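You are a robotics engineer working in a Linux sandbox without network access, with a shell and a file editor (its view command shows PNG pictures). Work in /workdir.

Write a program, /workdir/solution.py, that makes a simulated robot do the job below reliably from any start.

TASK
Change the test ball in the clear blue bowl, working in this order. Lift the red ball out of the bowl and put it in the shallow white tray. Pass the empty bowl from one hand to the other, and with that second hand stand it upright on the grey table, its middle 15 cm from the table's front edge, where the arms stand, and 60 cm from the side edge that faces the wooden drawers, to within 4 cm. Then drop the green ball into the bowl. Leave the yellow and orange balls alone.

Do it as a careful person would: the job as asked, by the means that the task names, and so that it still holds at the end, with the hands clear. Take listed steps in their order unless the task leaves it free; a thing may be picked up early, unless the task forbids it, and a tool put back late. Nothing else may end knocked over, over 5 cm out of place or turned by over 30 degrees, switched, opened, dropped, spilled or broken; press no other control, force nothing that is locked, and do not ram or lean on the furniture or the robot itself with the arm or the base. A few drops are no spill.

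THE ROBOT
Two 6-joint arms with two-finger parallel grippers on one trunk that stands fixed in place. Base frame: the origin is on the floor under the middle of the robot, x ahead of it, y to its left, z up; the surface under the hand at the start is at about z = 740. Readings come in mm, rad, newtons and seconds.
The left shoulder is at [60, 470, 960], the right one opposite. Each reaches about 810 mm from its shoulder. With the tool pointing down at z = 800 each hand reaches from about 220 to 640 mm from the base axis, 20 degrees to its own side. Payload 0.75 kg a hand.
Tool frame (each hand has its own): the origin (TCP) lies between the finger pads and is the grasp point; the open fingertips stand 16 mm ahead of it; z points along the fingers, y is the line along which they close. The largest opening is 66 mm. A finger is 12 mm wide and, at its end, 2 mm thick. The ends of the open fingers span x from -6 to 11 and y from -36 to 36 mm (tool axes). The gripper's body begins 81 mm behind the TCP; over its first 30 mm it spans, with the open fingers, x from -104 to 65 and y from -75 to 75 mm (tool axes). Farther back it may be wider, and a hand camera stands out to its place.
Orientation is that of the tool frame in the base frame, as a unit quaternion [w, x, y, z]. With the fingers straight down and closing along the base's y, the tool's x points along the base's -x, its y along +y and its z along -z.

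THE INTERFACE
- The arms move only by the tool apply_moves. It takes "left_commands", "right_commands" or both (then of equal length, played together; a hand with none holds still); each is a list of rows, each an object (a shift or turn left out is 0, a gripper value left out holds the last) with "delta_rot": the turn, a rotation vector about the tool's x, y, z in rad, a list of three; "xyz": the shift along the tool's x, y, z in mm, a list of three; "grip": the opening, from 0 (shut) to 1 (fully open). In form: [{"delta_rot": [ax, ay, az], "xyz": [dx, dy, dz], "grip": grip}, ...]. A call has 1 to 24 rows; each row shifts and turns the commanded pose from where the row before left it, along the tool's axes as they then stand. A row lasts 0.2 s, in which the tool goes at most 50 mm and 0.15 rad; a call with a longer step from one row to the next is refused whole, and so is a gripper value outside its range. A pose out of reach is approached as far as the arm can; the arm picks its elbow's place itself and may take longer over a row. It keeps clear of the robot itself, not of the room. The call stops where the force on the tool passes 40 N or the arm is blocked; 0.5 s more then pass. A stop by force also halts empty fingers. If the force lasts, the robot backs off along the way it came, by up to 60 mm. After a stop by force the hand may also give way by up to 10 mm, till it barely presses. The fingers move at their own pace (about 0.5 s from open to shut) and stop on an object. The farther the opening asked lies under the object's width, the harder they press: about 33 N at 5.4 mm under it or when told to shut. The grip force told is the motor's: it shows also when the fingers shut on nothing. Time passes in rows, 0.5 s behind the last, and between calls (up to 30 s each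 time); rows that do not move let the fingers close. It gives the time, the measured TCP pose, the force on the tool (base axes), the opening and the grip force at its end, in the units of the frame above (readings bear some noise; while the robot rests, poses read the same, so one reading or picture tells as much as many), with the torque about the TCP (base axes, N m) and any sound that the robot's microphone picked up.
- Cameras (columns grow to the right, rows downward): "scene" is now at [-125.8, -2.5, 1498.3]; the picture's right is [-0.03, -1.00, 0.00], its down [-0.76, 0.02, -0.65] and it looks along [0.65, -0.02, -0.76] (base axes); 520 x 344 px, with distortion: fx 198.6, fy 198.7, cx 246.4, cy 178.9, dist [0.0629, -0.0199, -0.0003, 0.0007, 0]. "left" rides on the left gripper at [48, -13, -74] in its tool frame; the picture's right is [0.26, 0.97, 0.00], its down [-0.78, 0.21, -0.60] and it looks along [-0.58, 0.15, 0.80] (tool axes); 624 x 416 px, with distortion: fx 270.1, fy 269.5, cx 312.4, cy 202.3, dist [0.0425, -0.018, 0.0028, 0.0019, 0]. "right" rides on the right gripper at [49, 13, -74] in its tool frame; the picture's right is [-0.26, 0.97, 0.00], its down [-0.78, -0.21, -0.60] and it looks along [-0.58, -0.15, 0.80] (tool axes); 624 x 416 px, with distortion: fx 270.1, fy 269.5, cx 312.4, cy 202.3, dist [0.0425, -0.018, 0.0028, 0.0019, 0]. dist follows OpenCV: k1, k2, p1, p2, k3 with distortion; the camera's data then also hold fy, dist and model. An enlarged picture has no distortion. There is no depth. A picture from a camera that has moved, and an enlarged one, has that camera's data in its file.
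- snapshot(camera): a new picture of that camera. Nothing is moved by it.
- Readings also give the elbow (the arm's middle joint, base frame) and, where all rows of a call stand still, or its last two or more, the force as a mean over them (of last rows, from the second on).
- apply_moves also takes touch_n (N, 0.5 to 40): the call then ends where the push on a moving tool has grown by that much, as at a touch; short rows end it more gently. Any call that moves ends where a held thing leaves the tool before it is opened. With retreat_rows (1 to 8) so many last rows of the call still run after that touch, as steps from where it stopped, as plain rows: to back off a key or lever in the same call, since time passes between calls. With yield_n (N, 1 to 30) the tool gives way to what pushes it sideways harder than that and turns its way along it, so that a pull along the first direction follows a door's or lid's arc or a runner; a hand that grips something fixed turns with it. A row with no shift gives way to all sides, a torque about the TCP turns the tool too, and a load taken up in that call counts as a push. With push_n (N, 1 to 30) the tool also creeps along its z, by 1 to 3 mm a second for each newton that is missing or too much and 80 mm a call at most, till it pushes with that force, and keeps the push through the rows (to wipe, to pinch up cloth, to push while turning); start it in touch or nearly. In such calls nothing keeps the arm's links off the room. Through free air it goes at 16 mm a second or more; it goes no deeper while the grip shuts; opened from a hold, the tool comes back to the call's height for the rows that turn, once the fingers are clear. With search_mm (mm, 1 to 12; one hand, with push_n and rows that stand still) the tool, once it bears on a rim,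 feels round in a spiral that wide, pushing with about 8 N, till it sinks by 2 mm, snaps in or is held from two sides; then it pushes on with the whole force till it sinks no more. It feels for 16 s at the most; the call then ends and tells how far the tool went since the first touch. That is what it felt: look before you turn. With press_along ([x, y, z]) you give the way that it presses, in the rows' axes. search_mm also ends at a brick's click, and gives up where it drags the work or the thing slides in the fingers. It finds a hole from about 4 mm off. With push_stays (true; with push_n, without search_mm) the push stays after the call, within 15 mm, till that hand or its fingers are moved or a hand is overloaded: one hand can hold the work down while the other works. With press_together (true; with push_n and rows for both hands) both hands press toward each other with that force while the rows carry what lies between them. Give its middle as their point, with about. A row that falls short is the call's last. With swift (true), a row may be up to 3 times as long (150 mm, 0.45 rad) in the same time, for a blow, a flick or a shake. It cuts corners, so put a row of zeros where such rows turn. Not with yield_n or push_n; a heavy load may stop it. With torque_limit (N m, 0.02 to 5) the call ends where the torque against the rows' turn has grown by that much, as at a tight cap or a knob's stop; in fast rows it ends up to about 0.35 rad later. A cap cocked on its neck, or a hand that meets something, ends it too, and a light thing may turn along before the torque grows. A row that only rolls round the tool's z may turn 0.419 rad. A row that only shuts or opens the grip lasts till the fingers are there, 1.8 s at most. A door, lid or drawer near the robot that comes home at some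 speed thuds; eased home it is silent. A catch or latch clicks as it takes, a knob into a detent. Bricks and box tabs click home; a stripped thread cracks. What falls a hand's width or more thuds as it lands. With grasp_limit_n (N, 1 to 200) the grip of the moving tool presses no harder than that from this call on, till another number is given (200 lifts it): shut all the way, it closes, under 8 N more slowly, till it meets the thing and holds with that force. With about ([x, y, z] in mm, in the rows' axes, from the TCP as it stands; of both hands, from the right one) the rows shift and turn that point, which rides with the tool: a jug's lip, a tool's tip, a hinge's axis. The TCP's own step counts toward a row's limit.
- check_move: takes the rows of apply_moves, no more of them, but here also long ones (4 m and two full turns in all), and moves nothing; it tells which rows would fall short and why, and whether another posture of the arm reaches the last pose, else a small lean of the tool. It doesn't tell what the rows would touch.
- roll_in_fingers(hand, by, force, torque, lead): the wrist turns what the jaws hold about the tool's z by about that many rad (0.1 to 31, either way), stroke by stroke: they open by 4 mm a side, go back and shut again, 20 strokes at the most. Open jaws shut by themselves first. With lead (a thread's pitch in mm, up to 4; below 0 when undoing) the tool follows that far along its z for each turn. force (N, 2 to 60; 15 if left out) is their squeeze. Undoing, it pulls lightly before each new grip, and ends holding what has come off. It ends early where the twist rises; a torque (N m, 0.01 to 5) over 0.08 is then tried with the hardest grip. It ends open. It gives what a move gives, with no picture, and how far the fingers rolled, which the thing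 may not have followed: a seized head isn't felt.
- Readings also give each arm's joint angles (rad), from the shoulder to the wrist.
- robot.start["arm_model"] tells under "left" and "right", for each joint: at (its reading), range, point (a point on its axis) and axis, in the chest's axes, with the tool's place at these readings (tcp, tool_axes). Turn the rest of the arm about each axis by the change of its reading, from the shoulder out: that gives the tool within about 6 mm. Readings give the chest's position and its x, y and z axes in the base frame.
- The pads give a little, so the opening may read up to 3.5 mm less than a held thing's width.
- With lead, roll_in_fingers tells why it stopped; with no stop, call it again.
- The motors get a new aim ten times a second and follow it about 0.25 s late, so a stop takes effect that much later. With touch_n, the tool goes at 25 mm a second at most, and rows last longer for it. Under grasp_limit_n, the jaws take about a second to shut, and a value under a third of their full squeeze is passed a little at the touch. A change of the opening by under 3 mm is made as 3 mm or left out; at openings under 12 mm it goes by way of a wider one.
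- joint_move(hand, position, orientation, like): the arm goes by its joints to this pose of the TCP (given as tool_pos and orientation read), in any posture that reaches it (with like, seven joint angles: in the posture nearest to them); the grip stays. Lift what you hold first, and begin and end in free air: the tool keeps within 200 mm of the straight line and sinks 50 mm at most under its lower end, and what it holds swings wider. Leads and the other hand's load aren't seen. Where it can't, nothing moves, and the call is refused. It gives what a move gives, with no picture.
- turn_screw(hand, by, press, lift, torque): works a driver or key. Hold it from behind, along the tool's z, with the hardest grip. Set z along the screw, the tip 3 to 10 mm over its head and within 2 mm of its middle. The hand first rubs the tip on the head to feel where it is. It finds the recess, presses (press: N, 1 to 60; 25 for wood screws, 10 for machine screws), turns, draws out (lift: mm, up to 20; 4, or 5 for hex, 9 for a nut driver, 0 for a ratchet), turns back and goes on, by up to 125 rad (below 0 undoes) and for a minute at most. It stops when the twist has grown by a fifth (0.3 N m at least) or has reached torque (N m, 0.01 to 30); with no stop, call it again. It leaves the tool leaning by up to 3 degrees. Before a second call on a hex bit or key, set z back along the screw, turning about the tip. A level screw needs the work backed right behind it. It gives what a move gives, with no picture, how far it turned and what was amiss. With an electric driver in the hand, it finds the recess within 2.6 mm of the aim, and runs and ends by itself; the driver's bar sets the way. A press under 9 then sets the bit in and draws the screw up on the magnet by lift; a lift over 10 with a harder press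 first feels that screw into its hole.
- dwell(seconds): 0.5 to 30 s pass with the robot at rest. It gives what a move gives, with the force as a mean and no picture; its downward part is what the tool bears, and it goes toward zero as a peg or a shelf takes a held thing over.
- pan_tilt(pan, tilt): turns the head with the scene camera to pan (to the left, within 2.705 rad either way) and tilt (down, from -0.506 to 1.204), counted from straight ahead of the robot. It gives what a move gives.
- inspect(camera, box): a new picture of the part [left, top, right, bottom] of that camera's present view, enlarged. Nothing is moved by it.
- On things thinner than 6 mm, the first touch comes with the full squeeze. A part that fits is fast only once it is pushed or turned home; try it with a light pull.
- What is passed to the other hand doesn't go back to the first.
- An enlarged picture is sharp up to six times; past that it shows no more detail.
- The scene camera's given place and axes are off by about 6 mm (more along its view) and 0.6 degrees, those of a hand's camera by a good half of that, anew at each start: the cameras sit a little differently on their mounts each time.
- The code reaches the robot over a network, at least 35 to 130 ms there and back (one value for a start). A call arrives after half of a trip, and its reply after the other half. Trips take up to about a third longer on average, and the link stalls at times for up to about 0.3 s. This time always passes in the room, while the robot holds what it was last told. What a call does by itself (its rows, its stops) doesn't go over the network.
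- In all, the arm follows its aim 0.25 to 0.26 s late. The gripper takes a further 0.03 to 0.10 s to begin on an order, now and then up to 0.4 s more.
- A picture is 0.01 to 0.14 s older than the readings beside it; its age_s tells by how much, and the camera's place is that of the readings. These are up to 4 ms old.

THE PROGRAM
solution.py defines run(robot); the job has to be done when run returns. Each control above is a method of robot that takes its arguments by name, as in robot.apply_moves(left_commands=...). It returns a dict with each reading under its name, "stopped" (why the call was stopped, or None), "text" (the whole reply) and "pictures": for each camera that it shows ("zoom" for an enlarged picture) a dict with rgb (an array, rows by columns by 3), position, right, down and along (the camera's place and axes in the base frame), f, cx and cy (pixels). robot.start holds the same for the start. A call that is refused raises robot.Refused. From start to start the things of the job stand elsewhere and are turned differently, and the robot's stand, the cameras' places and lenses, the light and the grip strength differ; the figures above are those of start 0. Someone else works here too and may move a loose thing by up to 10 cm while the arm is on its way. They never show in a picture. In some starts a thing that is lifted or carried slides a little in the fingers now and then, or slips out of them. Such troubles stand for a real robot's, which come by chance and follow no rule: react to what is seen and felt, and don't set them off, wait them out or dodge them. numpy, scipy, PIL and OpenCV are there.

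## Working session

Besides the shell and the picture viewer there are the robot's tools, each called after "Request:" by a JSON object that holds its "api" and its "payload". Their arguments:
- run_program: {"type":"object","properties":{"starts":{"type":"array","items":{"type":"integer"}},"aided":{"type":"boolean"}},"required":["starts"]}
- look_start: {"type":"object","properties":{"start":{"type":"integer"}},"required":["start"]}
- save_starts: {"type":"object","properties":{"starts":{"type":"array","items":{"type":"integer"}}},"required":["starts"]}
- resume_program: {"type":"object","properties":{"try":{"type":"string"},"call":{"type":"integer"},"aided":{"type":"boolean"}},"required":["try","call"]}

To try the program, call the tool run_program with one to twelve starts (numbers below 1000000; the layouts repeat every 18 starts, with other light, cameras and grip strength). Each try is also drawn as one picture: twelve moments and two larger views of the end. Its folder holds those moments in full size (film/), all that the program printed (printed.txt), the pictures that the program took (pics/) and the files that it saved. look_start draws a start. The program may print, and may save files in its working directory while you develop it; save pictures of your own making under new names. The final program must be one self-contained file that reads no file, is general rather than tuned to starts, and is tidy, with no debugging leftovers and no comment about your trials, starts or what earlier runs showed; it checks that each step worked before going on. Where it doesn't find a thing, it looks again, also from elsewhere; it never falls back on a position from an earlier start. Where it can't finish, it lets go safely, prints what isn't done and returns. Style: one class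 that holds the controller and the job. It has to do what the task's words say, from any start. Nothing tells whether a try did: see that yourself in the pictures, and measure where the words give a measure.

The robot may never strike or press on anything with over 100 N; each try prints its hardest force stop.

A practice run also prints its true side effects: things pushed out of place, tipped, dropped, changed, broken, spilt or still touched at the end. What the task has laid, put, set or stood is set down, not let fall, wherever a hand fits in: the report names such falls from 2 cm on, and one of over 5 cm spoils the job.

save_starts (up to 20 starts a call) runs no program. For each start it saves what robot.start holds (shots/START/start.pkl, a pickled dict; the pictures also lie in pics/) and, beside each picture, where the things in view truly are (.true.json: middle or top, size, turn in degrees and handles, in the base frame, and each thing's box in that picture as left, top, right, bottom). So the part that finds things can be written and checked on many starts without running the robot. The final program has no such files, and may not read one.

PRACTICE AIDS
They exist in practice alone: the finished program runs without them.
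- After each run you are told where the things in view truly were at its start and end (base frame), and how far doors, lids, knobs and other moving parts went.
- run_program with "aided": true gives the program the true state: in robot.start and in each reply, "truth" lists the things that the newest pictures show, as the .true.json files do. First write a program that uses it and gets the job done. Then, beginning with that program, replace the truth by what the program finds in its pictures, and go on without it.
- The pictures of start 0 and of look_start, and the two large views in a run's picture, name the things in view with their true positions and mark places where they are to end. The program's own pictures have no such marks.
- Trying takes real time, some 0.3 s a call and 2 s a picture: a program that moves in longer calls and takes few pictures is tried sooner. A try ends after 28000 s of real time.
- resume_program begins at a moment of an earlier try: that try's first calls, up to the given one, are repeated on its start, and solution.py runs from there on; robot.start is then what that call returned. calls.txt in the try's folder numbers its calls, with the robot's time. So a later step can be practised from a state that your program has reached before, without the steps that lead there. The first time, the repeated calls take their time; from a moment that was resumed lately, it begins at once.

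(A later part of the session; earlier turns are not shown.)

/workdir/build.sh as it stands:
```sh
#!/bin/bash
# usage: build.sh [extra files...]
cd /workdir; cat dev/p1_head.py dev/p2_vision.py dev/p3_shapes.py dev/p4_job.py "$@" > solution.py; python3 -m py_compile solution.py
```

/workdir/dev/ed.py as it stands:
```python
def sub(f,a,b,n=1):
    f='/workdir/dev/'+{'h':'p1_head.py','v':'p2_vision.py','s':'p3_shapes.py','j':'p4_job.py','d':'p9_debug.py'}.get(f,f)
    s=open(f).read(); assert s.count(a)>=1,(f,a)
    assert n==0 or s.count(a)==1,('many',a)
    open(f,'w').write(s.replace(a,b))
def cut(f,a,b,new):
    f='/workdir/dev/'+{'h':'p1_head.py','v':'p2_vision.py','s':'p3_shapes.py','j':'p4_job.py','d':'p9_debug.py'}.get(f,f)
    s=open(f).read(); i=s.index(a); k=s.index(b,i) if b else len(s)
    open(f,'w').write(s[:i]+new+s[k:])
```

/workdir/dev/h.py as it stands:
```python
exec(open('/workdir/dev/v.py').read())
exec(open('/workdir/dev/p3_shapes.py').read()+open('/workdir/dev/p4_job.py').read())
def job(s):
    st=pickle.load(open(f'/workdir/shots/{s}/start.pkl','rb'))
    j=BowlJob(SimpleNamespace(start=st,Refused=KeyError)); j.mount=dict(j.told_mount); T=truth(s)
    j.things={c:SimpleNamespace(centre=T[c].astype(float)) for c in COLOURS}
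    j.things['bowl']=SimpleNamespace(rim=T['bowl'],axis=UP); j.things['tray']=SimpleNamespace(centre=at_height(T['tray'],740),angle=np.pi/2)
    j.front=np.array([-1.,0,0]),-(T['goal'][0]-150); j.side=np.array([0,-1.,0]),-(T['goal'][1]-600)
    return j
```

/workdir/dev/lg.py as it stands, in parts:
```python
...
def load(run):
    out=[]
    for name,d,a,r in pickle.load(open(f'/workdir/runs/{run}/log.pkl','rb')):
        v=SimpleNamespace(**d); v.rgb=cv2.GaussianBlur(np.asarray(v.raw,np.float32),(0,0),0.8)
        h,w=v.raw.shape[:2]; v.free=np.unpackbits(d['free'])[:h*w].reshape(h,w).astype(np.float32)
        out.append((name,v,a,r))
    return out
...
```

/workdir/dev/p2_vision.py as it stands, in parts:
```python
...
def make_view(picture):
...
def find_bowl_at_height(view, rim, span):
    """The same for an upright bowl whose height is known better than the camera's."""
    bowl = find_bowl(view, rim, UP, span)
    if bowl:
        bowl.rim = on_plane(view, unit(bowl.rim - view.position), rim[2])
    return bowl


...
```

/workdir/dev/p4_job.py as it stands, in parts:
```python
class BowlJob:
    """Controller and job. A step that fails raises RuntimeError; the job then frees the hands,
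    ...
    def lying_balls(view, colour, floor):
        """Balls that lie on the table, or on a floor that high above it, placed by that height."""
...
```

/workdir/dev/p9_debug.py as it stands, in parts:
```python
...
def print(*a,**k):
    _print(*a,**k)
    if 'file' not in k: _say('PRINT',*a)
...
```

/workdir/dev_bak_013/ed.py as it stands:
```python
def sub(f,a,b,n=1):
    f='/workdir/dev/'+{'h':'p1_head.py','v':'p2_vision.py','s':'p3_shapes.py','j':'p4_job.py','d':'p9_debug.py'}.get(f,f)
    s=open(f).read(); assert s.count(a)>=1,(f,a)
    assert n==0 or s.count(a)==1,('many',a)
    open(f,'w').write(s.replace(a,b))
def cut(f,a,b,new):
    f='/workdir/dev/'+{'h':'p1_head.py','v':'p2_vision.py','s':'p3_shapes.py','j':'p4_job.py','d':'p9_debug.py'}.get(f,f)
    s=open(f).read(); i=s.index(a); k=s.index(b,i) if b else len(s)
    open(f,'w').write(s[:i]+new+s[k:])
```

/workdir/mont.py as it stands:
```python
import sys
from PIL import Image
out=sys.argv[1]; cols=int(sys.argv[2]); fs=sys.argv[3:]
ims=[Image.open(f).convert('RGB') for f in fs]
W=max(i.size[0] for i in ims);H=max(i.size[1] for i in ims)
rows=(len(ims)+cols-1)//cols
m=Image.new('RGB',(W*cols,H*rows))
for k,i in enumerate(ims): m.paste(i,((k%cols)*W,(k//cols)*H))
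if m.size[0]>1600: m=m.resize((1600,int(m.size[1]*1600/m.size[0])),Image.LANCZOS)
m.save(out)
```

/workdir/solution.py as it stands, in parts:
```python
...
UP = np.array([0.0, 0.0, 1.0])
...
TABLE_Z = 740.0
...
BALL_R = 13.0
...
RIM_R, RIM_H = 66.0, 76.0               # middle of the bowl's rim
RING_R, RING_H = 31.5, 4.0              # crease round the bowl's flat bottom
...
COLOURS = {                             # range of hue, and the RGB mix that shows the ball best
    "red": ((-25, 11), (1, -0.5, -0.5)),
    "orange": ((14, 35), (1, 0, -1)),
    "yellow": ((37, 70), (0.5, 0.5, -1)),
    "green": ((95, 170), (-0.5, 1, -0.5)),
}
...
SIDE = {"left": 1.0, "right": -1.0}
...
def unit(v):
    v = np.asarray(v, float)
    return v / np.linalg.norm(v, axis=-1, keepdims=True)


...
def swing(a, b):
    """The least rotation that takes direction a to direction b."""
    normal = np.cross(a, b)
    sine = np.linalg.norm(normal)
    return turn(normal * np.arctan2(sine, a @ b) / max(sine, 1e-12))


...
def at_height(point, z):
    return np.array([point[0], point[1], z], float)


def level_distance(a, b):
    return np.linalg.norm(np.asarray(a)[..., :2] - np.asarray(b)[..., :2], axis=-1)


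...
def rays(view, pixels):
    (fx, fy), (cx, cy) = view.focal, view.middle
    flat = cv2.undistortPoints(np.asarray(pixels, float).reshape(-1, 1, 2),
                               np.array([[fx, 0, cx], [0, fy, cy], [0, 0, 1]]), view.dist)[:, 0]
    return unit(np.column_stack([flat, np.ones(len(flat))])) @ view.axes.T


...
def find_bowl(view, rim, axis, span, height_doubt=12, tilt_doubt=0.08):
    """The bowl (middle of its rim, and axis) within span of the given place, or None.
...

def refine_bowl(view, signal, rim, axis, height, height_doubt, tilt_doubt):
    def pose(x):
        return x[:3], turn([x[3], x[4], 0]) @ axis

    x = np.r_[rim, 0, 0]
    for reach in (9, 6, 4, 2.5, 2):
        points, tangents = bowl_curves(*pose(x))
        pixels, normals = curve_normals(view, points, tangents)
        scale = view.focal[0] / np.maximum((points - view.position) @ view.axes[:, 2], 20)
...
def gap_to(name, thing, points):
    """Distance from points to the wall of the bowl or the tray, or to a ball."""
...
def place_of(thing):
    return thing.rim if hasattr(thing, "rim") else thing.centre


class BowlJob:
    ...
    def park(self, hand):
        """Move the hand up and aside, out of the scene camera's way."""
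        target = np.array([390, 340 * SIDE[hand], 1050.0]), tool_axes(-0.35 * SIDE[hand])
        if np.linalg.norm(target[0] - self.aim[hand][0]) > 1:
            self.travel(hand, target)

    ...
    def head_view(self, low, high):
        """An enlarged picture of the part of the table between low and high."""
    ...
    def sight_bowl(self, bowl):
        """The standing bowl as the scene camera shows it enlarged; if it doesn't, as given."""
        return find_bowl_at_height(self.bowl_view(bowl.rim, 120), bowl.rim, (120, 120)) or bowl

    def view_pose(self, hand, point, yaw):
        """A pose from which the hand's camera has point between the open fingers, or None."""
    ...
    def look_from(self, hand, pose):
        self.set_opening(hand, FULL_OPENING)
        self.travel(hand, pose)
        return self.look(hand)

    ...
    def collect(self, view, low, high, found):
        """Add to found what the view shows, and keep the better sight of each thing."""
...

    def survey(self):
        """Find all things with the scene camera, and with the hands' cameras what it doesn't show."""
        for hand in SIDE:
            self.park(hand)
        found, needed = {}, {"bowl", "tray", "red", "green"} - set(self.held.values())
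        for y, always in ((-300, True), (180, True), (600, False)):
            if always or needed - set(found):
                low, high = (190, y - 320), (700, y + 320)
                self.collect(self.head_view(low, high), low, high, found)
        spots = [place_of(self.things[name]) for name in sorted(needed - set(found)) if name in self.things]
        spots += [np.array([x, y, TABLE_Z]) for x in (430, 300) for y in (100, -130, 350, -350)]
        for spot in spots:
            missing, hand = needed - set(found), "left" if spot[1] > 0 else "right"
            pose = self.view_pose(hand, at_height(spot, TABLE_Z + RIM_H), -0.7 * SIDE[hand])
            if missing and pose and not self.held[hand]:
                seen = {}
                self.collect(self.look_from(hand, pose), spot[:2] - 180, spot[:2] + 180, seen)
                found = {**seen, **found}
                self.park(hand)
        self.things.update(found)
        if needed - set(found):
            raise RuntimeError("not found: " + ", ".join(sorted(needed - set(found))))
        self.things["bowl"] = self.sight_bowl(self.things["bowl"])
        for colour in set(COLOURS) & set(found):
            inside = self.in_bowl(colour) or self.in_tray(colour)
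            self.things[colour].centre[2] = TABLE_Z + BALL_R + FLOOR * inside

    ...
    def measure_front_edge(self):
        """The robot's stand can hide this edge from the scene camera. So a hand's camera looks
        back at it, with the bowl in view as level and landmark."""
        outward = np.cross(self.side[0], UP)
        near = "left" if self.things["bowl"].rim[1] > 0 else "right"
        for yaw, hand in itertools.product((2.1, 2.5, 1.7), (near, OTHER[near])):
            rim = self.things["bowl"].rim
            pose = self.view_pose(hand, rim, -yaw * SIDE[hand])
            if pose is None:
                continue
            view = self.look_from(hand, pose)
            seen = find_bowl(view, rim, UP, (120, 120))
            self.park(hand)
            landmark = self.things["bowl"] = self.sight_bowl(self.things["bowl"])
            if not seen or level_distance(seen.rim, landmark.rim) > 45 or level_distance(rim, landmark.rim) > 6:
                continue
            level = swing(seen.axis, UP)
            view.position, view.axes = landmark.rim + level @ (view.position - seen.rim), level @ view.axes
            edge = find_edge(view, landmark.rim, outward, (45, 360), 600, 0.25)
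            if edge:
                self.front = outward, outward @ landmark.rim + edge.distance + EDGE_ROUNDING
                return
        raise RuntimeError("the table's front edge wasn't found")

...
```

View /tmp/m.png

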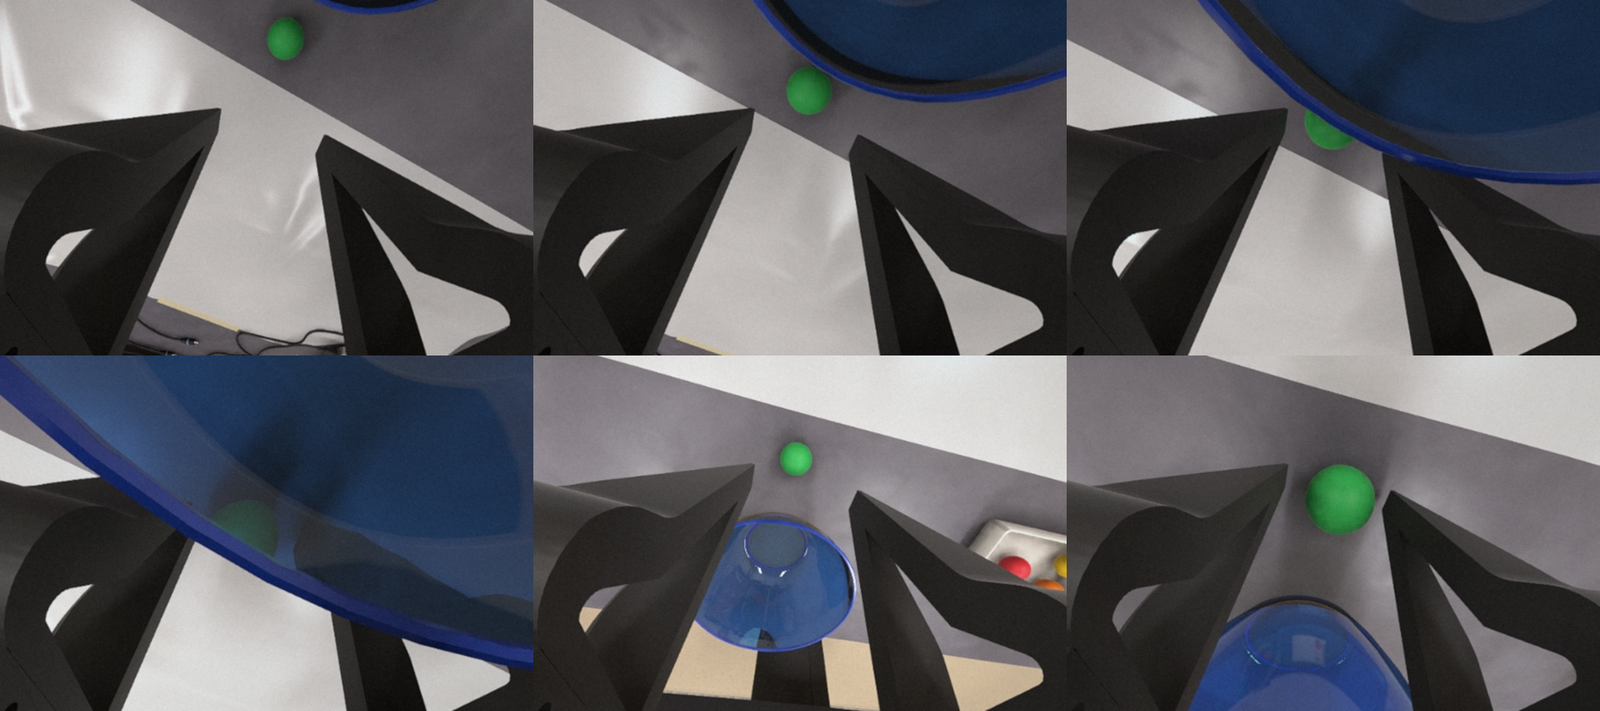

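```bash
cd /workdir && P=runs/019_start112/pics; python3 mont.py /tmp/m.png 2 $P/109_zoom.png $P/110_zoom.png $P/111_zoom.png $P/133_zoom.png; cat dev/v.py | head -40; cat > dev/t25.py <<'E'
exec(open('/workdir/dev/h.py').read())
import json
def pic(p):
    d=json.load(open(p+'.json')); d['rgb']=np.array(Image.open(p+'.png').convert('RGB')); return make_view(d)
for n in (53,54,55,108,109,110,111,131,132,133):
    v=pic(f'/workdir/runs/019_start112/pics/{n:03d}_zoom')
    print(n,[(np.round(b.centre),round(b.score,2)) for b in BowlJob.lying_balls(v,'green',2)], (lambda b: b and np.round(b.rim))(find_bowl_at_height(v,np.array([440,60,816.]),(120,120))))
E
python3 dev/t25.py
```

```text
import pickle,json,time,sys
from PIL import Image
exec(open('/workdir/dev/p1_head.py').read()+open('/workdir/dev/p2_vision.py').read())
np.set_printoptions(precision=1,suppress=True,linewidth=200)
def qmat(q): return Rotation.from_quat([q[1],q[2],q[3],q[0]]).as_matrix()
def truth(s):
    T=json.load(open(f'/workdir/shots/{s}/pics/000_scene.true.json'))['things']; o={}
    b=[t for t in T if t['name']=='bowl'][0]['centre']; o['bowl']=np.array([b[0],b[1],816.])
    for t in T:
        if t['name']=='ball':
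            x,y,z=t['centre']; o['green' if z<755 else 'red' if abs(y-b[1])<5 else 'yellow' if x>b[0] else 'orange']=np.array(t['centre'])
        if t['name']=='ball tray': o['tray']=np.array(t['centre'])
        if t['name']=='table front strip': o['goal']=np.array(t['top'])+[10,-10,0]
    return o
53 [] [468.  -4. 816.]
54 [(array([530., 107., 755.]), np.float64(1.0))] [467.  -4. 816.]
55 [(array([530., 107., 755.]), np.float64(1.0))] [468.  -4. 816.]
108 [] None
109 [] [437. 108. 816.]
110 [(array([542., 106., 755.]), np.float64(0.46))] [437. 108. 816.]
111 [] [437. 108. 816.]
131 [] None
132 [(array([545., 107., 755.]), np.float64(0.38))] [434. 107. 816.]
133 [] [434. 107. 816.]
```

View /tmp/m.png

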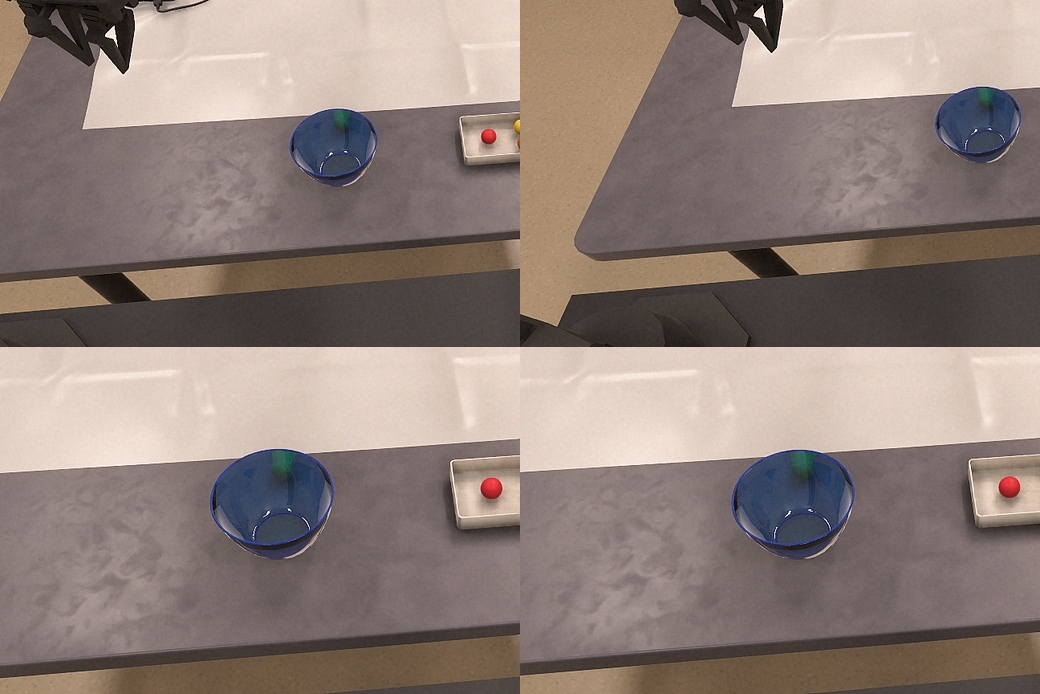

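```bash
cd /workdir && cp solution.py solution_24of24.py.bak && cp -r dev dev_bak_019 && cat > /tmp/e.py <<'E'
exec(open('/workdir/dev/ed.py').read())
sub('v','''def refine_bowl(''','''def anchor_view(view, rim):
    """Correct a view's place so that the bowl in it stands upright at rim. Tells whether it showed."""
    bowl = find_bowl(view, rim, UP, (60, 60))
    if not bowl or level_distance(bowl.rim, rim) > 45:
        return False
    level = swing(bowl.axis, UP)
    view.position, view.axes = rim + level @ (view.position - bowl.rim), level @ view.axes
    return True


def refine_bowl(''')
sub('j','''            view = self.look_from(hand, pose)
            seen = find_bowl(view, rim, UP, (120, 120))
            self.park(hand)
            landmark = self.things["bowl"] = self.sight_bowl(self.things["bowl"])
            if not seen or level_distance(seen.rim, landmark.rim) > 45 or level_distance(rim, landmark.rim) > 6:
                continue
            level = swing(seen.axis, UP)
            view.position, view.axes = landmark.rim + level @ (view.position - seen.rim), level @ view.axes
''','''            view = self.look_from(hand, pose)
            self.park(hand)
            landmark = self.things["bowl"] = self.sight_bowl(self.things["bowl"])
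            if level_distance(rim, landmark.rim) > 6 or not anchor_view(view, landmark.rim):
                continue
''')
cut('j','    def survey(self):','        self.things["bowl"] = self.sight_bowl(self.things["bowl"])\n        for colour','''    def behind_bowl(self, ball, bowl):
        """Whether the scene camera sees the ball through the bowl's wall, which bends the rays."""
        line = ball.centre + np.outer(np.arange(0, 150, 5), unit(self.head.position - ball.centre))
        return level_distance(ball.centre, bowl.rim) > RING_R + 6 and gap_to("bowl", bowl, line).min() < BALL_R / 2

    def survey(self):
        """Find all things with the scene camera, and with the hands' cameras what it doesn't show well."""
        for hand in SIDE:
            self.park(hand)
        found, needed = {}, {"bowl", "tray", "red", "green"} - set(self.held.values())
        for y, always in ((-300, True), (180, True), (600, False)):
            if always or needed - set(found):
                low, high = (190, y - 320), (700, y + 320)
                self.collect(self.head_view(low, high), low, high, found)
        self.things.update(found)
        blurred = {colour: found.pop(colour) for colour in needed & set(COLOURS) & set(found)
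                   if "bowl" in found and self.behind_bowl(found[colour], found["bowl"])}
        spots = [place_of(self.things[name]) for name in sorted(needed - set(found)) if name in self.things]
        spots += [np.array([x, y, TABLE_Z]) for x in (430, 300) for y in (100, -130, 350, -350)]
        for spot in spots:
            missing, hand = needed - set(found), "left" if spot[1] > 0 else "right"
            pose = self.view_pose(hand, at_height(spot, TABLE_Z + RIM_H), -0.7 * SIDE[hand])
            if missing and pose and not self.held[hand]:
                view, seen = self.look_from(hand, pose), {}
                if "bowl" in found:
                    anchor_view(view, found["bowl"].rim)
                self.collect(view, spot[:2] - 180, spot[:2] + 180, seen)
                found = {**seen, **found}
                self.park(hand)
            found = {**blurred, **found}
        self.things.update(found)
        if needed - set(found):
            raise RuntimeError("not found: " + ", ".join(sorted(needed - set(found))))
''')
E
python3 /tmp/e.py && ./build.sh dev/p9_debug.py && for r in 014_start22 014_start25 015_start40 016_start4 016_start7; do echo == $r; grep -n "things\|find_balls \[green\]" runs/$r/debug.txt | sed -n 3,7p | cut -c1-420; done
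```

```text
== 014_start22
180:[ 121.2 #96]     find_balls [green] -> [<centre=[522.  108.2 748.5] score=0.75>] 0.0s tool [481.3 141.3 977.8]
182:[ 124.1 #97]    things {'bowl': '<rim=[433.4 105.1 816. ] axis=[-0.1  0.2 57.3] score=0.61>', 'tray': '<centre=[ 460. -166.  740.] angle=90.01 score=0.94>', 'red': '<centre=[ 463.3 -148.2  757. ] score=1.00>', 'orange': '<centre=[ 446.  -207.8  757. ] score=0.98>', 'yellow': '<centre=[ 481.9 -207.8  757. ] score=0.88>', 'green': '<centre=[520.1 109.4 753. ] score=0.75>'}
196:[ 132.4 #101]     find_balls [green] -> [<centre=[518.8 109.3 749. ] score=1.00>] 0.0s tool [541.7 151.3 868.2]
198:[ 134.7 #103]     find_balls [green] -> [<centre=[518.1 109.1 750.4] score=0.92>] 0.0s tool [530.1 127.8 814. ]
200:[ 136.4 #105]     find_balls [green] -> [<centre=[517.6 109.3 751.2] score=0.96>] 0.0s tool [520.2 118.  781.1]
== 014_start25
177:[ 122.0 #95]    things {'tray': '<centre=[458. -68. 740.] angle=90.01 score=0.96>', 'orange': '<centre=[ 442.9 -107.7  757. ] score=1.00>', 'yellow': '<centre=[ 479.5 -107.2  757. ] score=0.94>', 'bowl': '<rim=[428.1 206.7 816. ] axis=[ 0.3  0.2 57.3] score=0.47>', 'red': '<centre=[461.8 -46.1 757. ] score=1.00>', 'green': '<centre=[518.4 197.2 753. ] score=0.67>'}
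190:[ 128.9 #98]     find_balls [green] -> [<centre=[521.2 204.7 751.1] score=1.00>] 0.0s tool [540.7 204.1 874.8]
192:[ 131.2 #100]     find_balls [green] -> [<centre=[519.4 202.6 751.5] score=1.00>] 0.0s tool [535.8 207.1 816. ]
194:[ 132.9 #102]     find_balls [green] -> [<centre=[518.7 201.2 751.3] score=1.00>] 0.0s tool [526.5 204.8 785.1]
196:[ 134.6 #104]     find_balls [green] -> [<centre=[518.3 200.2 751.5] score=1.00>] 0.0s tool [523.3 201.8 759. ]
== 015_start40
188:[ 124.8 #105]    things {'bowl': '<rim=[427.5 116.7 816. ] axis=[ 0.3  0.3 57.3] cover=0.92 score=0.86>', 'tray': '<centre=[ 466. -154.  740.] angle=90.01 score=0.95>', 'red': '<centre=[ 468.5 -139.7  757. ] score=1.00>', 'orange': '<centre=[ 451.9 -194.4  757. ] score=0.96>', 'yellow': '<centre=[ 487.6 -193.8  757. ] score=0.90>', 'green': '<centre=[529.4 115.  753. ] score=0.38>'}
201:[ 133.1 #108]     find_balls [green] -> [<centre=[519.  107.1 753.3] score=1.00>] 0.0s tool [540.2 141.5 876.1]
203:[ 135.6 #110]     find_balls [green] -> [<centre=[517.3 106.6 753.2] score=1.00>] 0.0s tool [528.4 119.5 821.6]
205:[ 137.5 #112]     find_balls [green] -> [<centre=[516.9 106.8 753.2] score=1.00>] 0.0s tool [520.6 116.  782.5]
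207:[ 139.0 #114]     find_balls [green] -> [<centre=[516.4 106.7 752.8] score=1.00>] 0.0s tool [520.3 111.2 760.2]
== 016_start4
173:[ 113.2 #93]    things {'bowl': '<rim=[426.3 105.5 816. ] axis=[ 0.1  0.6 57.3] cover=0.93 score=0.84>', 'tray': '<centre=[ 460. -162.  740.] angle=90.01 score=0.96>', 'red': '<centre=[ 462.6 -146.8  757. ] score=1.00>', 'orange': '<centre=[ 446.2 -203.3  757. ] score=1.00>', 'yellow': '<centre=[ 482.2 -203.   757. ] score=0.88>', 'green': '<centre=[530.9 106.5 753. ] score=0.40>'}
186:[ 121.2 #96]     find_balls [green] -> [<centre=[518.2 106.6 753.3] score=1.00>] 0.0s tool [542.3 130.6 878. ]
188:[ 123.7 #98]     find_balls [green] -> [<centre=[517.1 106.6 752.9] score=1.00>] 0.0s tool [526.7 120.8 820.6]
190:[ 125.3 #100]     find_balls [green] -> [<centre=[516.8 106.7 753.1] score=1.00>] 0.0s tool [522.5 114.6 784.2]
193:[ 126.8 #102]     find_balls [green] -> [<centre=[516.7 106.9 752.5] score=1.00>] 0.0s tool [518.3 111.4 759. ]
== 016_start7
180:[ 116.8 #98]    things {'tray': '<centre=[460. -68. 740.] angle=90.01 score=0.98>', 'orange': '<centre=[ 445.  -107.9  757. ] score=1.00>', 'yellow': '<centre=[ 481. -108.  757.] score=0.92>', 'bowl': '<rim=[437.1 207.9 816. ] axis=[-0.2  0.2 57.3] cover=0.89 score=0.82>', 'red': '<centre=[459. -41. 757.] score=1.00>', 'green': '<centre=[524.2 198.2 753. ] score=0.69>'}
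193:[ 126.5 #101]     find_balls [green] -> [<centre=[519.8 205.2 749.5] score=1.00>] 0.0s tool [557.6 223.9 870.2]
195:[ 128.7 #103]     find_balls [green] -> [<centre=[517.7 202.7 751.1] score=1.00>] 0.0s tool [536.  222.5 793.5]
197:[ 130.2 #105]     find_balls [green] -> [<centre=[518.6 202.1 751.6] score=1.00>] 0.0s tool [534.7 208.7 792.5]
199:[ 131.8 #107]     find_balls [green] -> [<centre=[517.6 201.1 751.4] score=1.00>] 0.0s tool [525.4 205.5 765.4]
```

Request:
{"api": "run_program", "payload": {"starts": [112,2002,115,2005,102,101,103,22], "aided": true}}

```text
start 112: the program ran to its end; ended at 162 s after 127 calls; force stops 0; side effects: none; picture: runs/020_start112/film.png
truly, at the start (base frame, mm): ball middle [460.0, -1.0, 757.0], turned -90.0 degrees; ball tray middle [460.0, -161.0, 752.0], turned -90.0 degrees; bowl middle [460.0, -1.0, 778.0], turned -90.0 degrees; table front strip top [420.0, 118.0, 740.0], turned -90.0 degrees; ball middle [520.0, 109.0, 753.0], turned -90.0 degrees; ball middle [442.0, -201.0, 757.0], turned -90.0 degrees; ball middle [478.0, -201.0, 757.0], turned -90.0 degrees
truly, at the end (base frame, mm): ball middle [460.0, -142.0, 757.0], turned -119.0 degrees; ball tray middle [460.0, -161.0, 752.0], turned -90.0 degrees; bowl middle [427.0, 107.0, 778.0], turned -101.0 degrees; table front strip top [420.0, 118.0, 740.0], turned -90.0 degrees; ball middle [427.0, 106.0, 757.0], turned -165.0 degrees; ball middle [442.0, -201.0, 757.0], turned -90.0 degrees; ball middle [478.0, -201.0, 757.0], turned -90.0 degrees
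Done; the bowl stands 4 mm from its mark.

start 2002: the program ran to its end; ended at 265 s after 201 calls; force stops 0; side effects: none; picture: runs/020_start2002/film.png
truly, at the start (base frame, mm): ball middle [460.0, -1.0, 757.0], turned -90.0 degrees; ball tray middle [460.0, -161.0, 752.0], turned -90.0 degrees; bowl middle [460.0, -1.0, 778.0], turned -90.0 degrees; table front strip top [420.0, 118.0, 740.0], turned -90.0 degrees; ball middle [520.0, 109.0, 753.0], turned -90.0 degrees; ball middle [442.0, -201.0, 757.0], turned -90.0 degrees; ball middle [478.0, -201.0, 757.0], turned -90.0 degrees
truly, at the end (base frame, mm): ball middle [452.0, -142.0, 757.0], turned -133.0 degrees; ball tray middle [460.0, -161.0, 752.0], turned -90.0 degrees; bowl middle [432.0, 100.0, 778.0], turned -102.0 degrees; table front strip top [420.0, 118.0, 740.0], turned -90.0 degrees; ball middle [434.0, 101.0, 757.0], turned -57.0 degrees; ball middle [442.0, -201.0, 757.0], turned -90.0 degrees; ball middle [478.0, -201.0, 757.0], turned -90.0 degrees
Setback: the bowl isn't where it was seen
Done; the bowl stands 5 mm from its mark.

start 115: the program ran to its end; ended at 164 s after 125 calls; force stops 0; side effects: none; picture: runs/020_start115/film.png
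truly, at the start (base frame, mm): ball middle [460.0, 90.0, 757.0], turned -90.0 degrees; ball tray middle [460.0, -70.0, 752.0], turned -90.0 degrees; bowl middle [460.0, 90.0, 778.0], turned -90.0 degrees; table front strip top [420.0, 218.0, 740.0], turned -90.0 degrees; ball middle [520.0, 200.0, 753.0], turned -90.0 degrees; ball middle [442.0, -110.0, 757.0], turned -90.0 degrees; ball middle [478.0, -110.0, 757.0], turned -90.0 degrees
truly, at the end (base frame, mm): ball middle [461.0, -48.0, 757.0], turned 29.0 degrees; ball tray middle [459.0, -68.0, 752.0], turned -90.0 degrees; bowl middle [432.0, 212.0, 778.0], turned -96.0 degrees; table front strip top [420.0, 218.0, 740.0], turned -90.0 degrees; ball middle [432.0, 213.0, 757.0], turned -134.0 degrees; ball middle [441.0, -109.0, 757.0], turned -90.0 degrees; ball middle [477.0, -108.0, 757.0], turned -90.0 degrees
Done; the bowl stands 1 mm from its mark.

start 2005: the program ran to its end; ended at 200 s after 145 calls; force stops 0; side effects: none; picture: runs/020_start2005/film.png
truly, at the start (base frame, mm): ball middle [460.0, 90.0, 757.0], turned -90.0 degrees; ball tray middle [460.0, -70.0, 752.0], turned -90.0 degrees; bowl middle [460.0, 90.0, 778.0], turned -90.0 degrees; table front strip top [420.0, 218.0, 740.0], turned -90.0 degrees; ball middle [520.0, 200.0, 753.0], turned -90.0 degrees; ball middle [442.0, -110.0, 757.0], turned -90.0 degrees; ball middle [478.0, -110.0, 757.0], turned -90.0 degrees
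truly, at the end (base frame, mm): ball middle [454.0, -47.0, 757.0], turned 28.0 degrees; ball tray middle [460.0, -70.0, 752.0], turned -90.0 degrees; bowl middle [432.0, 211.0, 778.0], turned -97.0 degrees; table front strip top [420.0, 218.0, 740.0], turned -90.0 degrees; ball middle [432.0, 213.0, 757.0], turned -134.0 degrees; ball middle [442.0, -110.0, 757.0], turned -90.0 degrees; ball middle [478.0, -110.0, 757.0], turned -90.0 degrees
Setback: the left hand was stopped: out of reach
Done; the bowl stands 1 mm from its mark.

start 102: the program ran to its end; ended at 151 s after 120 calls; force stops 0; side effects: none; picture: runs/020_start102/film.png
truly, at the start (base frame, mm): ball middle [460.0, 109.0, 757.0], turned -90.0 degrees; ball tray middle [460.0, -51.0, 752.0], turned -90.0 degrees; bowl middle [460.0, 109.0, 778.0], turned -90.0 degrees; table front strip top [420.0, 168.0, 740.0], turned -90.0 degrees; ball middle [447.0, 291.0, 753.0], turned -52.0 degrees; ball middle [442.0, -91.0, 757.0], turned -90.0 degrees; ball middle [478.0, -91.0, 757.0], turned -90.0 degrees
truly, at the end (base frame, mm): ball middle [450.0, -15.0, 757.0], turned 28.0 degrees; ball tray middle [457.0, -46.0, 752.0], turned -89.0 degrees; bowl middle [431.0, 155.0, 778.0], turned -96.0 degrees; table front strip top [420.0, 168.0, 740.0], turned -90.0 degrees; ball middle [431.0, 157.0, 757.0], turned -67.0 degrees; ball middle [440.0, -86.0, 757.0], turned -89.0 degrees; ball middle [476.0, -85.0, 757.0], turned -89.0 degrees
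Done; the bowl stands 1 mm from its mark.

start 101: the program ran to its end; ended at 151 s after 119 calls; force stops 0; side effects: none; picture: runs/020_start101/film.png
truly, at the start (base frame, mm): ball middle [410.0, 144.0, 757.0], turned -90.0 degrees; ball tray middle [410.0, -16.0, 752.0], turned -90.0 degrees; bowl middle [410.0, 144.0, 778.0], turned -90.0 degrees; table front strip top [370.0, 168.0, 740.0], turned -90.0 degrees; ball middle [393.0, 287.0, 753.0], turned 20.0 degrees; ball middle [392.0, -56.0, 757.0], turned -90.0 degrees; ball middle [428.0, -56.0, 757.0], turned -90.0 degrees
truly, at the end (base frame, mm): ball middle [404.0, 12.0, 757.0], turned -150.0 degrees; ball tray middle [410.0, -16.0, 752.0], turned -90.0 degrees; bowl middle [380.0, 167.0, 778.0], turned -94.0 degrees; table front strip top [370.0, 168.0, 740.0], turned -90.0 degrees; ball middle [380.0, 167.0, 757.0], turned 50.0 degrees; ball middle [392.0, -56.0, 757.0], turned -90.0 degrees; ball middle [428.0, -56.0, 757.0], turned -90.0 degrees
Done; the bowl stands 4 mm from its mark.

start 103: the program ran to its end; ended at 166 s after 126 calls; force stops 0; side effects: none; picture: runs/020_start103/film.png
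truly, at the start (base frame, mm): ball middle [460.0, -111.0, 757.0], turned -90.0 degrees; ball tray middle [460.0, -271.0, 752.0], turned -90.0 degrees; bowl middle [460.0, -111.0, 778.0], turned -90.0 degrees; table front strip top [420.0, 118.0, 740.0], turned -90.0 degrees; ball middle [533.0, 107.0, 753.0], turned -21.0 degrees; ball middle [442.0, -311.0, 757.0], turned -90.0 degrees; ball middle [478.0, -311.0, 757.0], turned -90.0 degrees
truly, at the end (base frame, mm): ball middle [452.0, -243.0, 757.0], turned -29.0 degrees; ball tray middle [459.0, -271.0, 752.0], turned -90.0 degrees; bowl middle [434.0, 108.0, 778.0], turned -103.0 degrees; table front strip top [420.0, 118.0, 740.0], turned -90.0 degrees; ball middle [432.0, 110.0, 757.0], turned -98.0 degrees; ball middle [442.0, -311.0, 757.0], turned -90.0 degrees; ball middle [478.0, -311.0, 757.0], turned -90.0 degrees
Done; the bowl stands 4 mm from its mark.

start 22: the program ran to its end; ended at 170 s after 129 calls; force stops 0; side effects: none; picture: runs/020_start22/film.png
truly, at the start (base frame, mm): ball middle [460.0, -1.0, 757.0], turned -90.0 degrees; ball tray middle [460.0, -161.0, 752.0], turned -90.0 degrees; bowl middle [460.0, -1.0, 778.0], turned -90.0 degrees; table front strip top [420.0, 118.0, 740.0], turned -90.0 degrees; ball middle [520.0, 109.0, 753.0], turned -90.0 degrees; ball middle [442.0, -201.0, 757.0], turned -90.0 degrees; ball middle [478.0, -201.0, 757.0], turned -90.0 degrees
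truly, at the end (base frame, mm): ball middle [459.0, -145.0, 757.0], turned -75.0 degrees; ball tray middle [460.0, -161.0, 752.0], turned -90.0 degrees; bowl middle [432.0, 108.0, 778.0], turned -101.0 degrees; table front strip top [420.0, 118.0, 740.0], turned -90.0 degrees; ball middle [430.0, 109.0, 757.0], turned 30.0 degrees; ball middle [442.0, -201.0, 757.0], turned -90.0 degrees; ball middle [478.0, -201.0, 757.0], turned -90.0 degrees
Done; the bowl stands 2 mm from its mark.
```

```bash
cd /workdir && n=$(grep -n "put_ball" runs/020_start102/debug.txt | head -1 | cut -d: -f1); sed -n "$((n-1)),+32p" runs/020_start102/debug.txt | cut -c1-230; echo; grep -n "TRUTH.*bowl" runs/020_start2002/debug.txt | tail -32 | cut -c1-150 | head -14; grep -n PRINT runs/020_start2002/debug.txt
```

```text
[  34.6 #28]    TRUTH [('ball', [453.0, 114.0, 853.0], 8)]
[  36.9 #28] put_ball [left tray R(x[-0.68  0.67 -0.3 ] z[ 0.21 -0.21 -0.96]) [468. -30. 757.]]
[  36.9 #29]       move left 21 pos [433.1   8.1 905.9] lag [ -0.8   4.4 -17.9] F [-2.1  3.6 -3.2] w 22.6  
[  36.9 #29]    TRUTH [('ball', [433.0, 6.0, 899.0], 18)]
[  41.7 #30]     find_tray  -> <centre=[460. -40. 740.] angle=84.28 score=0.64> 0.0s tool [433.1   8.9 906. ]
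[  41.7 #31]       move left 8 pos [443.3  -6.9 854.1] lag [ 0.6 -0.5  3.2] F [ 2.  -3.2  5.7] w 22.6  
[  41.7 #31]    TRUTH [('ball', [444.0, -8.0, 848.0], 23)]
[  44.0 #32]     find_tray  -> <centre=[458. -46. 740.] angle=87.14 score=0.47> 0.0s tool [442.9  -6.2 854.2]
[  44.0 #33]     find_balls [red] -> [<centre=[444.3  -7.  845.4] score=0.40>] 0.0s tool [442.9  -6.1 854.1]
[  44.0 #33] ball_in_hand  => [1.5 0.4 8.7] 0.0s
[  44.0 #34]       move left 8 pos [452.8 -19.2 777.6] lag [ 0.5  1.8 -1. ] F [-14.8  19.9   2.9] w 22.6  
[  44.0 #34]    TRUTH [('ball', [454.0, -20.0, 771.0], 20)]
[  46.3 #34] lower [left 11.82]
[  46.3 #35]       move left 2 pos [452.8 -19.  775. ] lag [0.5 2.  0.4] F [-7.1  8.7  4.3] w 22.6  
[  46.3 #35]    TRUTH [('ball', [454.0, -20.0, 769.0], 20)]
[  47.2 #36]       move left 2 pos [452.2 -18.5 769.2] lag [-0.1  2.5 -1.4] F [-12.8  16.7   5.1] w 22.6  
[  47.2 #36]    TRUTH [('ball', [453.0, -19.0, 763.0], 20)]
[  48.2 #37]       move left 2 pos [452.4 -19.1 766.1] lag [ 0.1  1.9 -0.5] F [-8.  12.3  4.7] w 22.6  
[  48.2 #37]    TRUTH [('ball', [454.0, -20.0, 760.0], 20)]
[  49.1 #37] release [left 38.00]
[  49.1 #38]       move left 5 pos [453.3 -19.6 766.2] lag [ 1.   1.4 -0.4] F [-12.9  17.4   4.3] w 38.3  
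[  49.1 #38]    TRUTH [('ball', [454.0, -20.0, 757.0], 20)]
[  50.9 #39]       move left 3 pos [451.4 -17.  765.7] lag [ -0.9   4.  -14.5] F [-7.1  8.7 -1.5] w 38.3  
[  50.9 #39]    TRUTH [('ball', [452.0, -17.0, 757.0], 20), ('ball t', [459.0, -48.0, 752.0], 0), ('bowl', [460.0, 111.0, 778.0], 0), ('ball', [441.0, -89.0, 757.0], 0), ('ball', [477.0, -88.0, 757.0], 0)]
[  52.0 #40]       move left 2 pos [449.7 -15.4 765.7] lag [ -2.6   5.6 -21.5] F [-4.6  4.4 -4.6] w 38.3  
[  52.0 #40]    TRUTH [('ball', [451.0, -16.0, 757.0], 20), ('ball t', [458.0, -47.0, 752.0], 0), ('bowl', [459.0, 112.0, 778.0], 0), ('ball', [441.0, -87.0, 757.0], 0), ('ball', [476.0, -87.0, 757.0], 0)]
[  53.0 #41]       move left 2 pos [448.2 -13.9 766.2] lag [ -4.1   7.1 -28. ] F [ 1.2 -0.6 -8.6] w 38.3  
[  53.0 #41]    TRUTH [('ball', [450.0, -15.0, 757.0], 20), ('ball t', [457.0, -46.0, 752.0], 0), ('bowl', [459.0, 113.0, 778.0], 0), ('ball', [440.0, -86.0, 757.0], 0), ('ball', [476.0, -85.0, 757.0], 0)]
[  54.0 #42]       move left 8 pos [436.5  -1.5 848.1] lag [  0.9   3.2 -22.6] F [ 15.6 -19.7  -4.3] w 38.4  
[  56.1 #42] survey []
[  56.1 #43]       move left 16 pos [ 392.9  336.6 1042.4] lag [ 2.9 -3.4 -7.6] F [12.  -5.4  1.7] w 38.4  
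[  59.9 #44]     find_bowl  -> None 1.0s 
[  59.9 #44]     find_tray  -> <centre=[470. -46. 740.] angle=93.01 score=0.95> 0.4s 

126:[  88.2 #70]    TRUTH [('bowl', [427.0, 76.0, 818.0], 1)]
128:[  89.2 #71]    TRUTH [('bowl', [427.0, 77.0, 818.0], 1)]
130:[  91.6 #72]    TRUTH [('bowl', [427.0, 77.0, 817.0], 1)]
135:[  94.8 #74]    TRUTH [('bowl', [425.0, 106.0, 801.0], 2)]
139:[  96.2 #76]    TRUTH [('bowl', [431.0, 106.0, 817.0], 1)]
144:[  97.7 #78]    TRUTH [('bowl', [438.0, 104.0, 814.0], 3)]
146:[  99.4 #79]    TRUTH [('bowl', [432.0, 106.0, 793.0], 1)]
148:[ 100.6 #80]    TRUTH [('bowl', [431.0, 106.0, 789.0], 1)]
150:[ 101.6 #81]    TRUTH [('bowl', [431.0, 106.0, 785.0], 1)]
152:[ 102.6 #82]    TRUTH [('bowl', [432.0, 106.0, 782.0], 1)]
154:[ 103.6 #83]    TRUTH [('bowl', [432.0, 105.0, 779.0], 1)]
156:[ 104.5 #84]    TRUTH [('bowl', [432.0, 104.0, 779.0], 2)]
158:[ 105.5 #85]    TRUTH [('bowl', [433.0, 104.0, 779.0], 2)]
160:[ 106.5 #86]    TRUTH [('bowl', [430.0, 106.0, 779.0], 1)]
221:[ 150.6 #114] PRINT Setback: the bowl isn't where it was seen
397:[ 262.0 #201] PRINT Done; the bowl stands 5 mm from its mark.
```

```bash
cd /workdir && n=$(grep -n "put_ball" runs/020_start2005/debug.txt | head -1 | cut -d: -f1); sed -n "$((n)),+22p" runs/020_start2005/debug.txt | cut -c1-330
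```

```text
[  39.0 #28] put_ball [left tray R(x[-0.9   0.   -0.43] z[ 0.43  0.   -0.9 ]) [456. -32. 757.]]
[  39.0 #29]       move left 24 pos [394.4 -13.  905.1] lag [10.7 19.  -9.6] F [-10.2  19.5  -4. ] w 22.6  
[  39.0 #29]    TRUTH [('ball', [396.0, -10.0, 897.0], 16)]
[  44.4 #30]       move left 5 pos [385.1 -31.2 913.3] lag [ 1.4  0.8 -1.4] F [-11.3  24.6  -3.2] w 22.6  
[  44.4 #30]    TRUTH [('ball', [388.0, -28.0, 905.0], 23)]
[  46.0 #31]     find_tray  -> <centre=[464. -72. 740.] angle=87.14 score=0.76> 0.0s tool [384.9 -31.3 913.5]
[  46.0 #32]       move left 10 pos [426.9 -47.8 829.2] lag [-0.7  1.  -1.5] F [-13.   23.5   2.1] w 22.6  
[  46.0 #32]    TRUTH [('ball', [430.0, -45.0, 821.0], 23)]
[  48.8 #33]     find_tray  -> <centre=[460. -70. 740.] angle=90.01 score=0.44> 0.0s tool [426.5 -47.5 829.1]
[  48.8 #34]     find_balls [red] -> [<centre=[428.9 -46.7 820.9] score=0.38>] 0.0s tool [426.6 -47.5 829.1]
[  48.8 #34] ball_in_hand  => [1.5 0.8 8.4] 0.0s
[  48.8 #35]       move left 6 pos [452.3 -46.6 781.4] lag [-2.1  1.2 -1.3] F [-13.4  20.4   4. ] w 22.6  
[  48.8 #35]    TRUTH [('ball', [455.0, -44.0, 773.0], 23)]
[  50.9 #35] lower [left 16.20]
[  50.9 #36]       move left 2 pos [452.9 -48.1 781.3] lag [-1.5 -0.3  2.6] F [-0.2 -1.4  4.8] w 22.6  
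[  50.9 #36]    TRUTH [('ball', [456.0, -46.0, 773.0], 24)]
[  51.9 #37]       move left 2 pos [453.  -48.2 778.2] lag [-1.4 -0.4  3.5] F [ 1.9 -3.9  4. ] w 22.6  
[  51.9 #37]    TRUTH [('ball', [456.0, -46.0, 770.0], 24)]
[  52.9 #38]       move left 2 pos [453.  -48.  777.8] lag [-1.4 -0.2  7.1] F [ 1.5 -4.6  5. ] w 22.6  ['left hand out of reach, approached as far as the arm can: row 1 (row 1: joint 2 at its end (1 is at the shoulder); short by 5.0 mm and 0.0 rad)']
[  53.7 #38] PRINT Setback: the left hand was stopped: out of reach
[  53.7 #38] free_hands []
[  53.7 #38] release [right 42.00]
[  53.7 #39]       move right 5 pos [ 389.  -341.2 1046.8] lag [-1.  -1.2 -3.2] F [-2.5 -1.7 -3.7] w 42.1  
```

```bash
cd /workdir && sed -n 160,224p runs/020_start2002/debug.txt | grep -v "move \|ball_grip" | cut -c1-260
```

```text
[ 106.5 #86]    TRUTH [('bowl', [430.0, 106.0, 779.0], 1)]
[ 107.6 #86] release [left 46.00]
[ 107.6 #87]    TRUTH [('bowl', [429.0, 106.0, 778.0], 0)]
[ 113.5 #90] survey []
[ 116.0 #92]     find_bowl  -> None 1.0s 
[ 116.0 #92]     find_tray  -> <centre=[ 456. -172.  740.] angle=90.01 score=0.96> 0.3s 
[ 116.0 #93]     find_bowl  -> <rim=[432.   94.9 809.1] axis=[ 0.8  0.4 57.3] cover=0.87 score=0.75> 0.6s 
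[ 116.0 #93]     find_tray  -> None 0.3s 
[ 122.2 #96]     find_bowl  -> <rim=[429.5 102.4 814.6] axis=[-0.6  0.2 57.3] cover=1.00 score=0.60> 0.1s tool [488.  135.4 979.1]
[ 122.2 #96]     find_bowl  -> <rim=[426.4  93.9 816. ] axis=[ 0.   0.  57.3] cover=1.00 score=0.60> 0.4s tool [488.  135.4 979.1]
[ 122.2 #96]     find_tray  -> None 0.2s tool [488.  135.4 979.1]
[ 122.2 #96]     find_balls [red] -> [<centre=[ 460.4 -159.   751. ] score=0.35>] 0.0s tool [488.  135.4 979.1]
[ 122.2 #96]     find_balls [orange] -> [<centre=[1878.2 -792.6  533.3] score=0.71> <centre=[1902.8 -875.3  503.6] score=0.77>] 0.0s tool [488.  135.4 979.1]
[ 122.2 #96]     find_balls [yellow] -> [] 0.0s tool [488.  135.4 979.1]
[ 122.2 #96]     find_balls [green] -> [<centre=[518.1 100.2 748.1] score=0.79>] 0.0s tool [488.  135.4 979.1]
[ 125.6 #98]     find_bowl  -> <rim=[428.5  94.3 813.3] axis=[ 0.7  0.5 57.3] cover=0.94 score=0.82> 0.2s 
[ 125.6 #98]    things {'bowl': '<rim=[426.3  93.9 816. ] axis=[ 0.7  0.5 57.3] cover=0.94 score=0.82>', 'tray': '<centre=[ 456. -172.  740.] angle=90.01 score=0.96>', 'red': '<centre=[ 451.  -154.5  757. ] score=1.00>', 'orange': '<centre=[ 441.5 -213.6  757.
[ 125.6 #98] shift_ball [green bowl]
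[ 125.6 #98] pick_ball [left green R(x[ 0.55  0.57 -0.61] z[-0.22 -0.6  -0.77])]
[ 128.4 #100]    TRUTH [('bowl', [404.0, 192.0, 778.0], 0)]
[ 133.4 #101]     find_balls [green] -> [<centre=[519.2 109.5 748.6] score=0.94>] 0.0s tool [542.1 173.5 855.4]
[ 135.8 #103]     find_balls [green] -> [<centre=[519.5 108.8 749.5] score=0.77>] 0.0s tool [536.3 149.4 803.1]
[ 137.4 #105]     find_balls [green] -> [<centre=[519.5 109.6 750. ] score=0.75>] 0.0s tool [523.2 129.2 776.5]
[ 138.9 #107]     find_balls [green] -> [<centre=[519.3 109.2 750.3] score=0.67>] 0.0s tool [519.5 114.8 760.9]
[ 138.9 #107] grasp [left green]
[ 138.9 #108]    TRUTH [('ball', [519.0, 108.0, 753.0], 5)]
[ 140.2 #109]    TRUTH [('bowl', [403.0, 193.0, 779.0], 1), ('ball', [517.0, 109.0, 753.0], 6)]
[ 141.4 #110]    TRUTH [('bowl', [402.0, 193.0, 779.0], 1), ('ball', [515.0, 110.0, 753.0], 7)]
[ 142.4 #111]    TRUTH [('bowl', [402.0, 192.0, 778.0], 0), ('ball', [515.0, 110.0, 760.0], 6)]
[ 143.4 #112]    TRUTH [('ball', [533.0, 161.0, 827.0], 7)]
[ 145.8 #112] put_ball [left bowl R(x[-0.71  0.7   0.  ] z[ 0.  0. -1.]) [426.3  93.9 767. ]]
[ 145.8 #113]    TRUTH [('ball', [428.0, 97.0, 866.0], 44)]
[ 150.6 #114]    TRUTH [('ball', [427.0, 97.0, 866.0], 44)]
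[ 150.6 #114]     find_bowl  -> None 0.1s tool [426.9  94.2 876.3]
[ 150.6 #114] PRINT Setback: the bowl isn't where it was seen
[ 150.6 #114] free_hands []
[ 150.6 #114] release [right 42.00]
```

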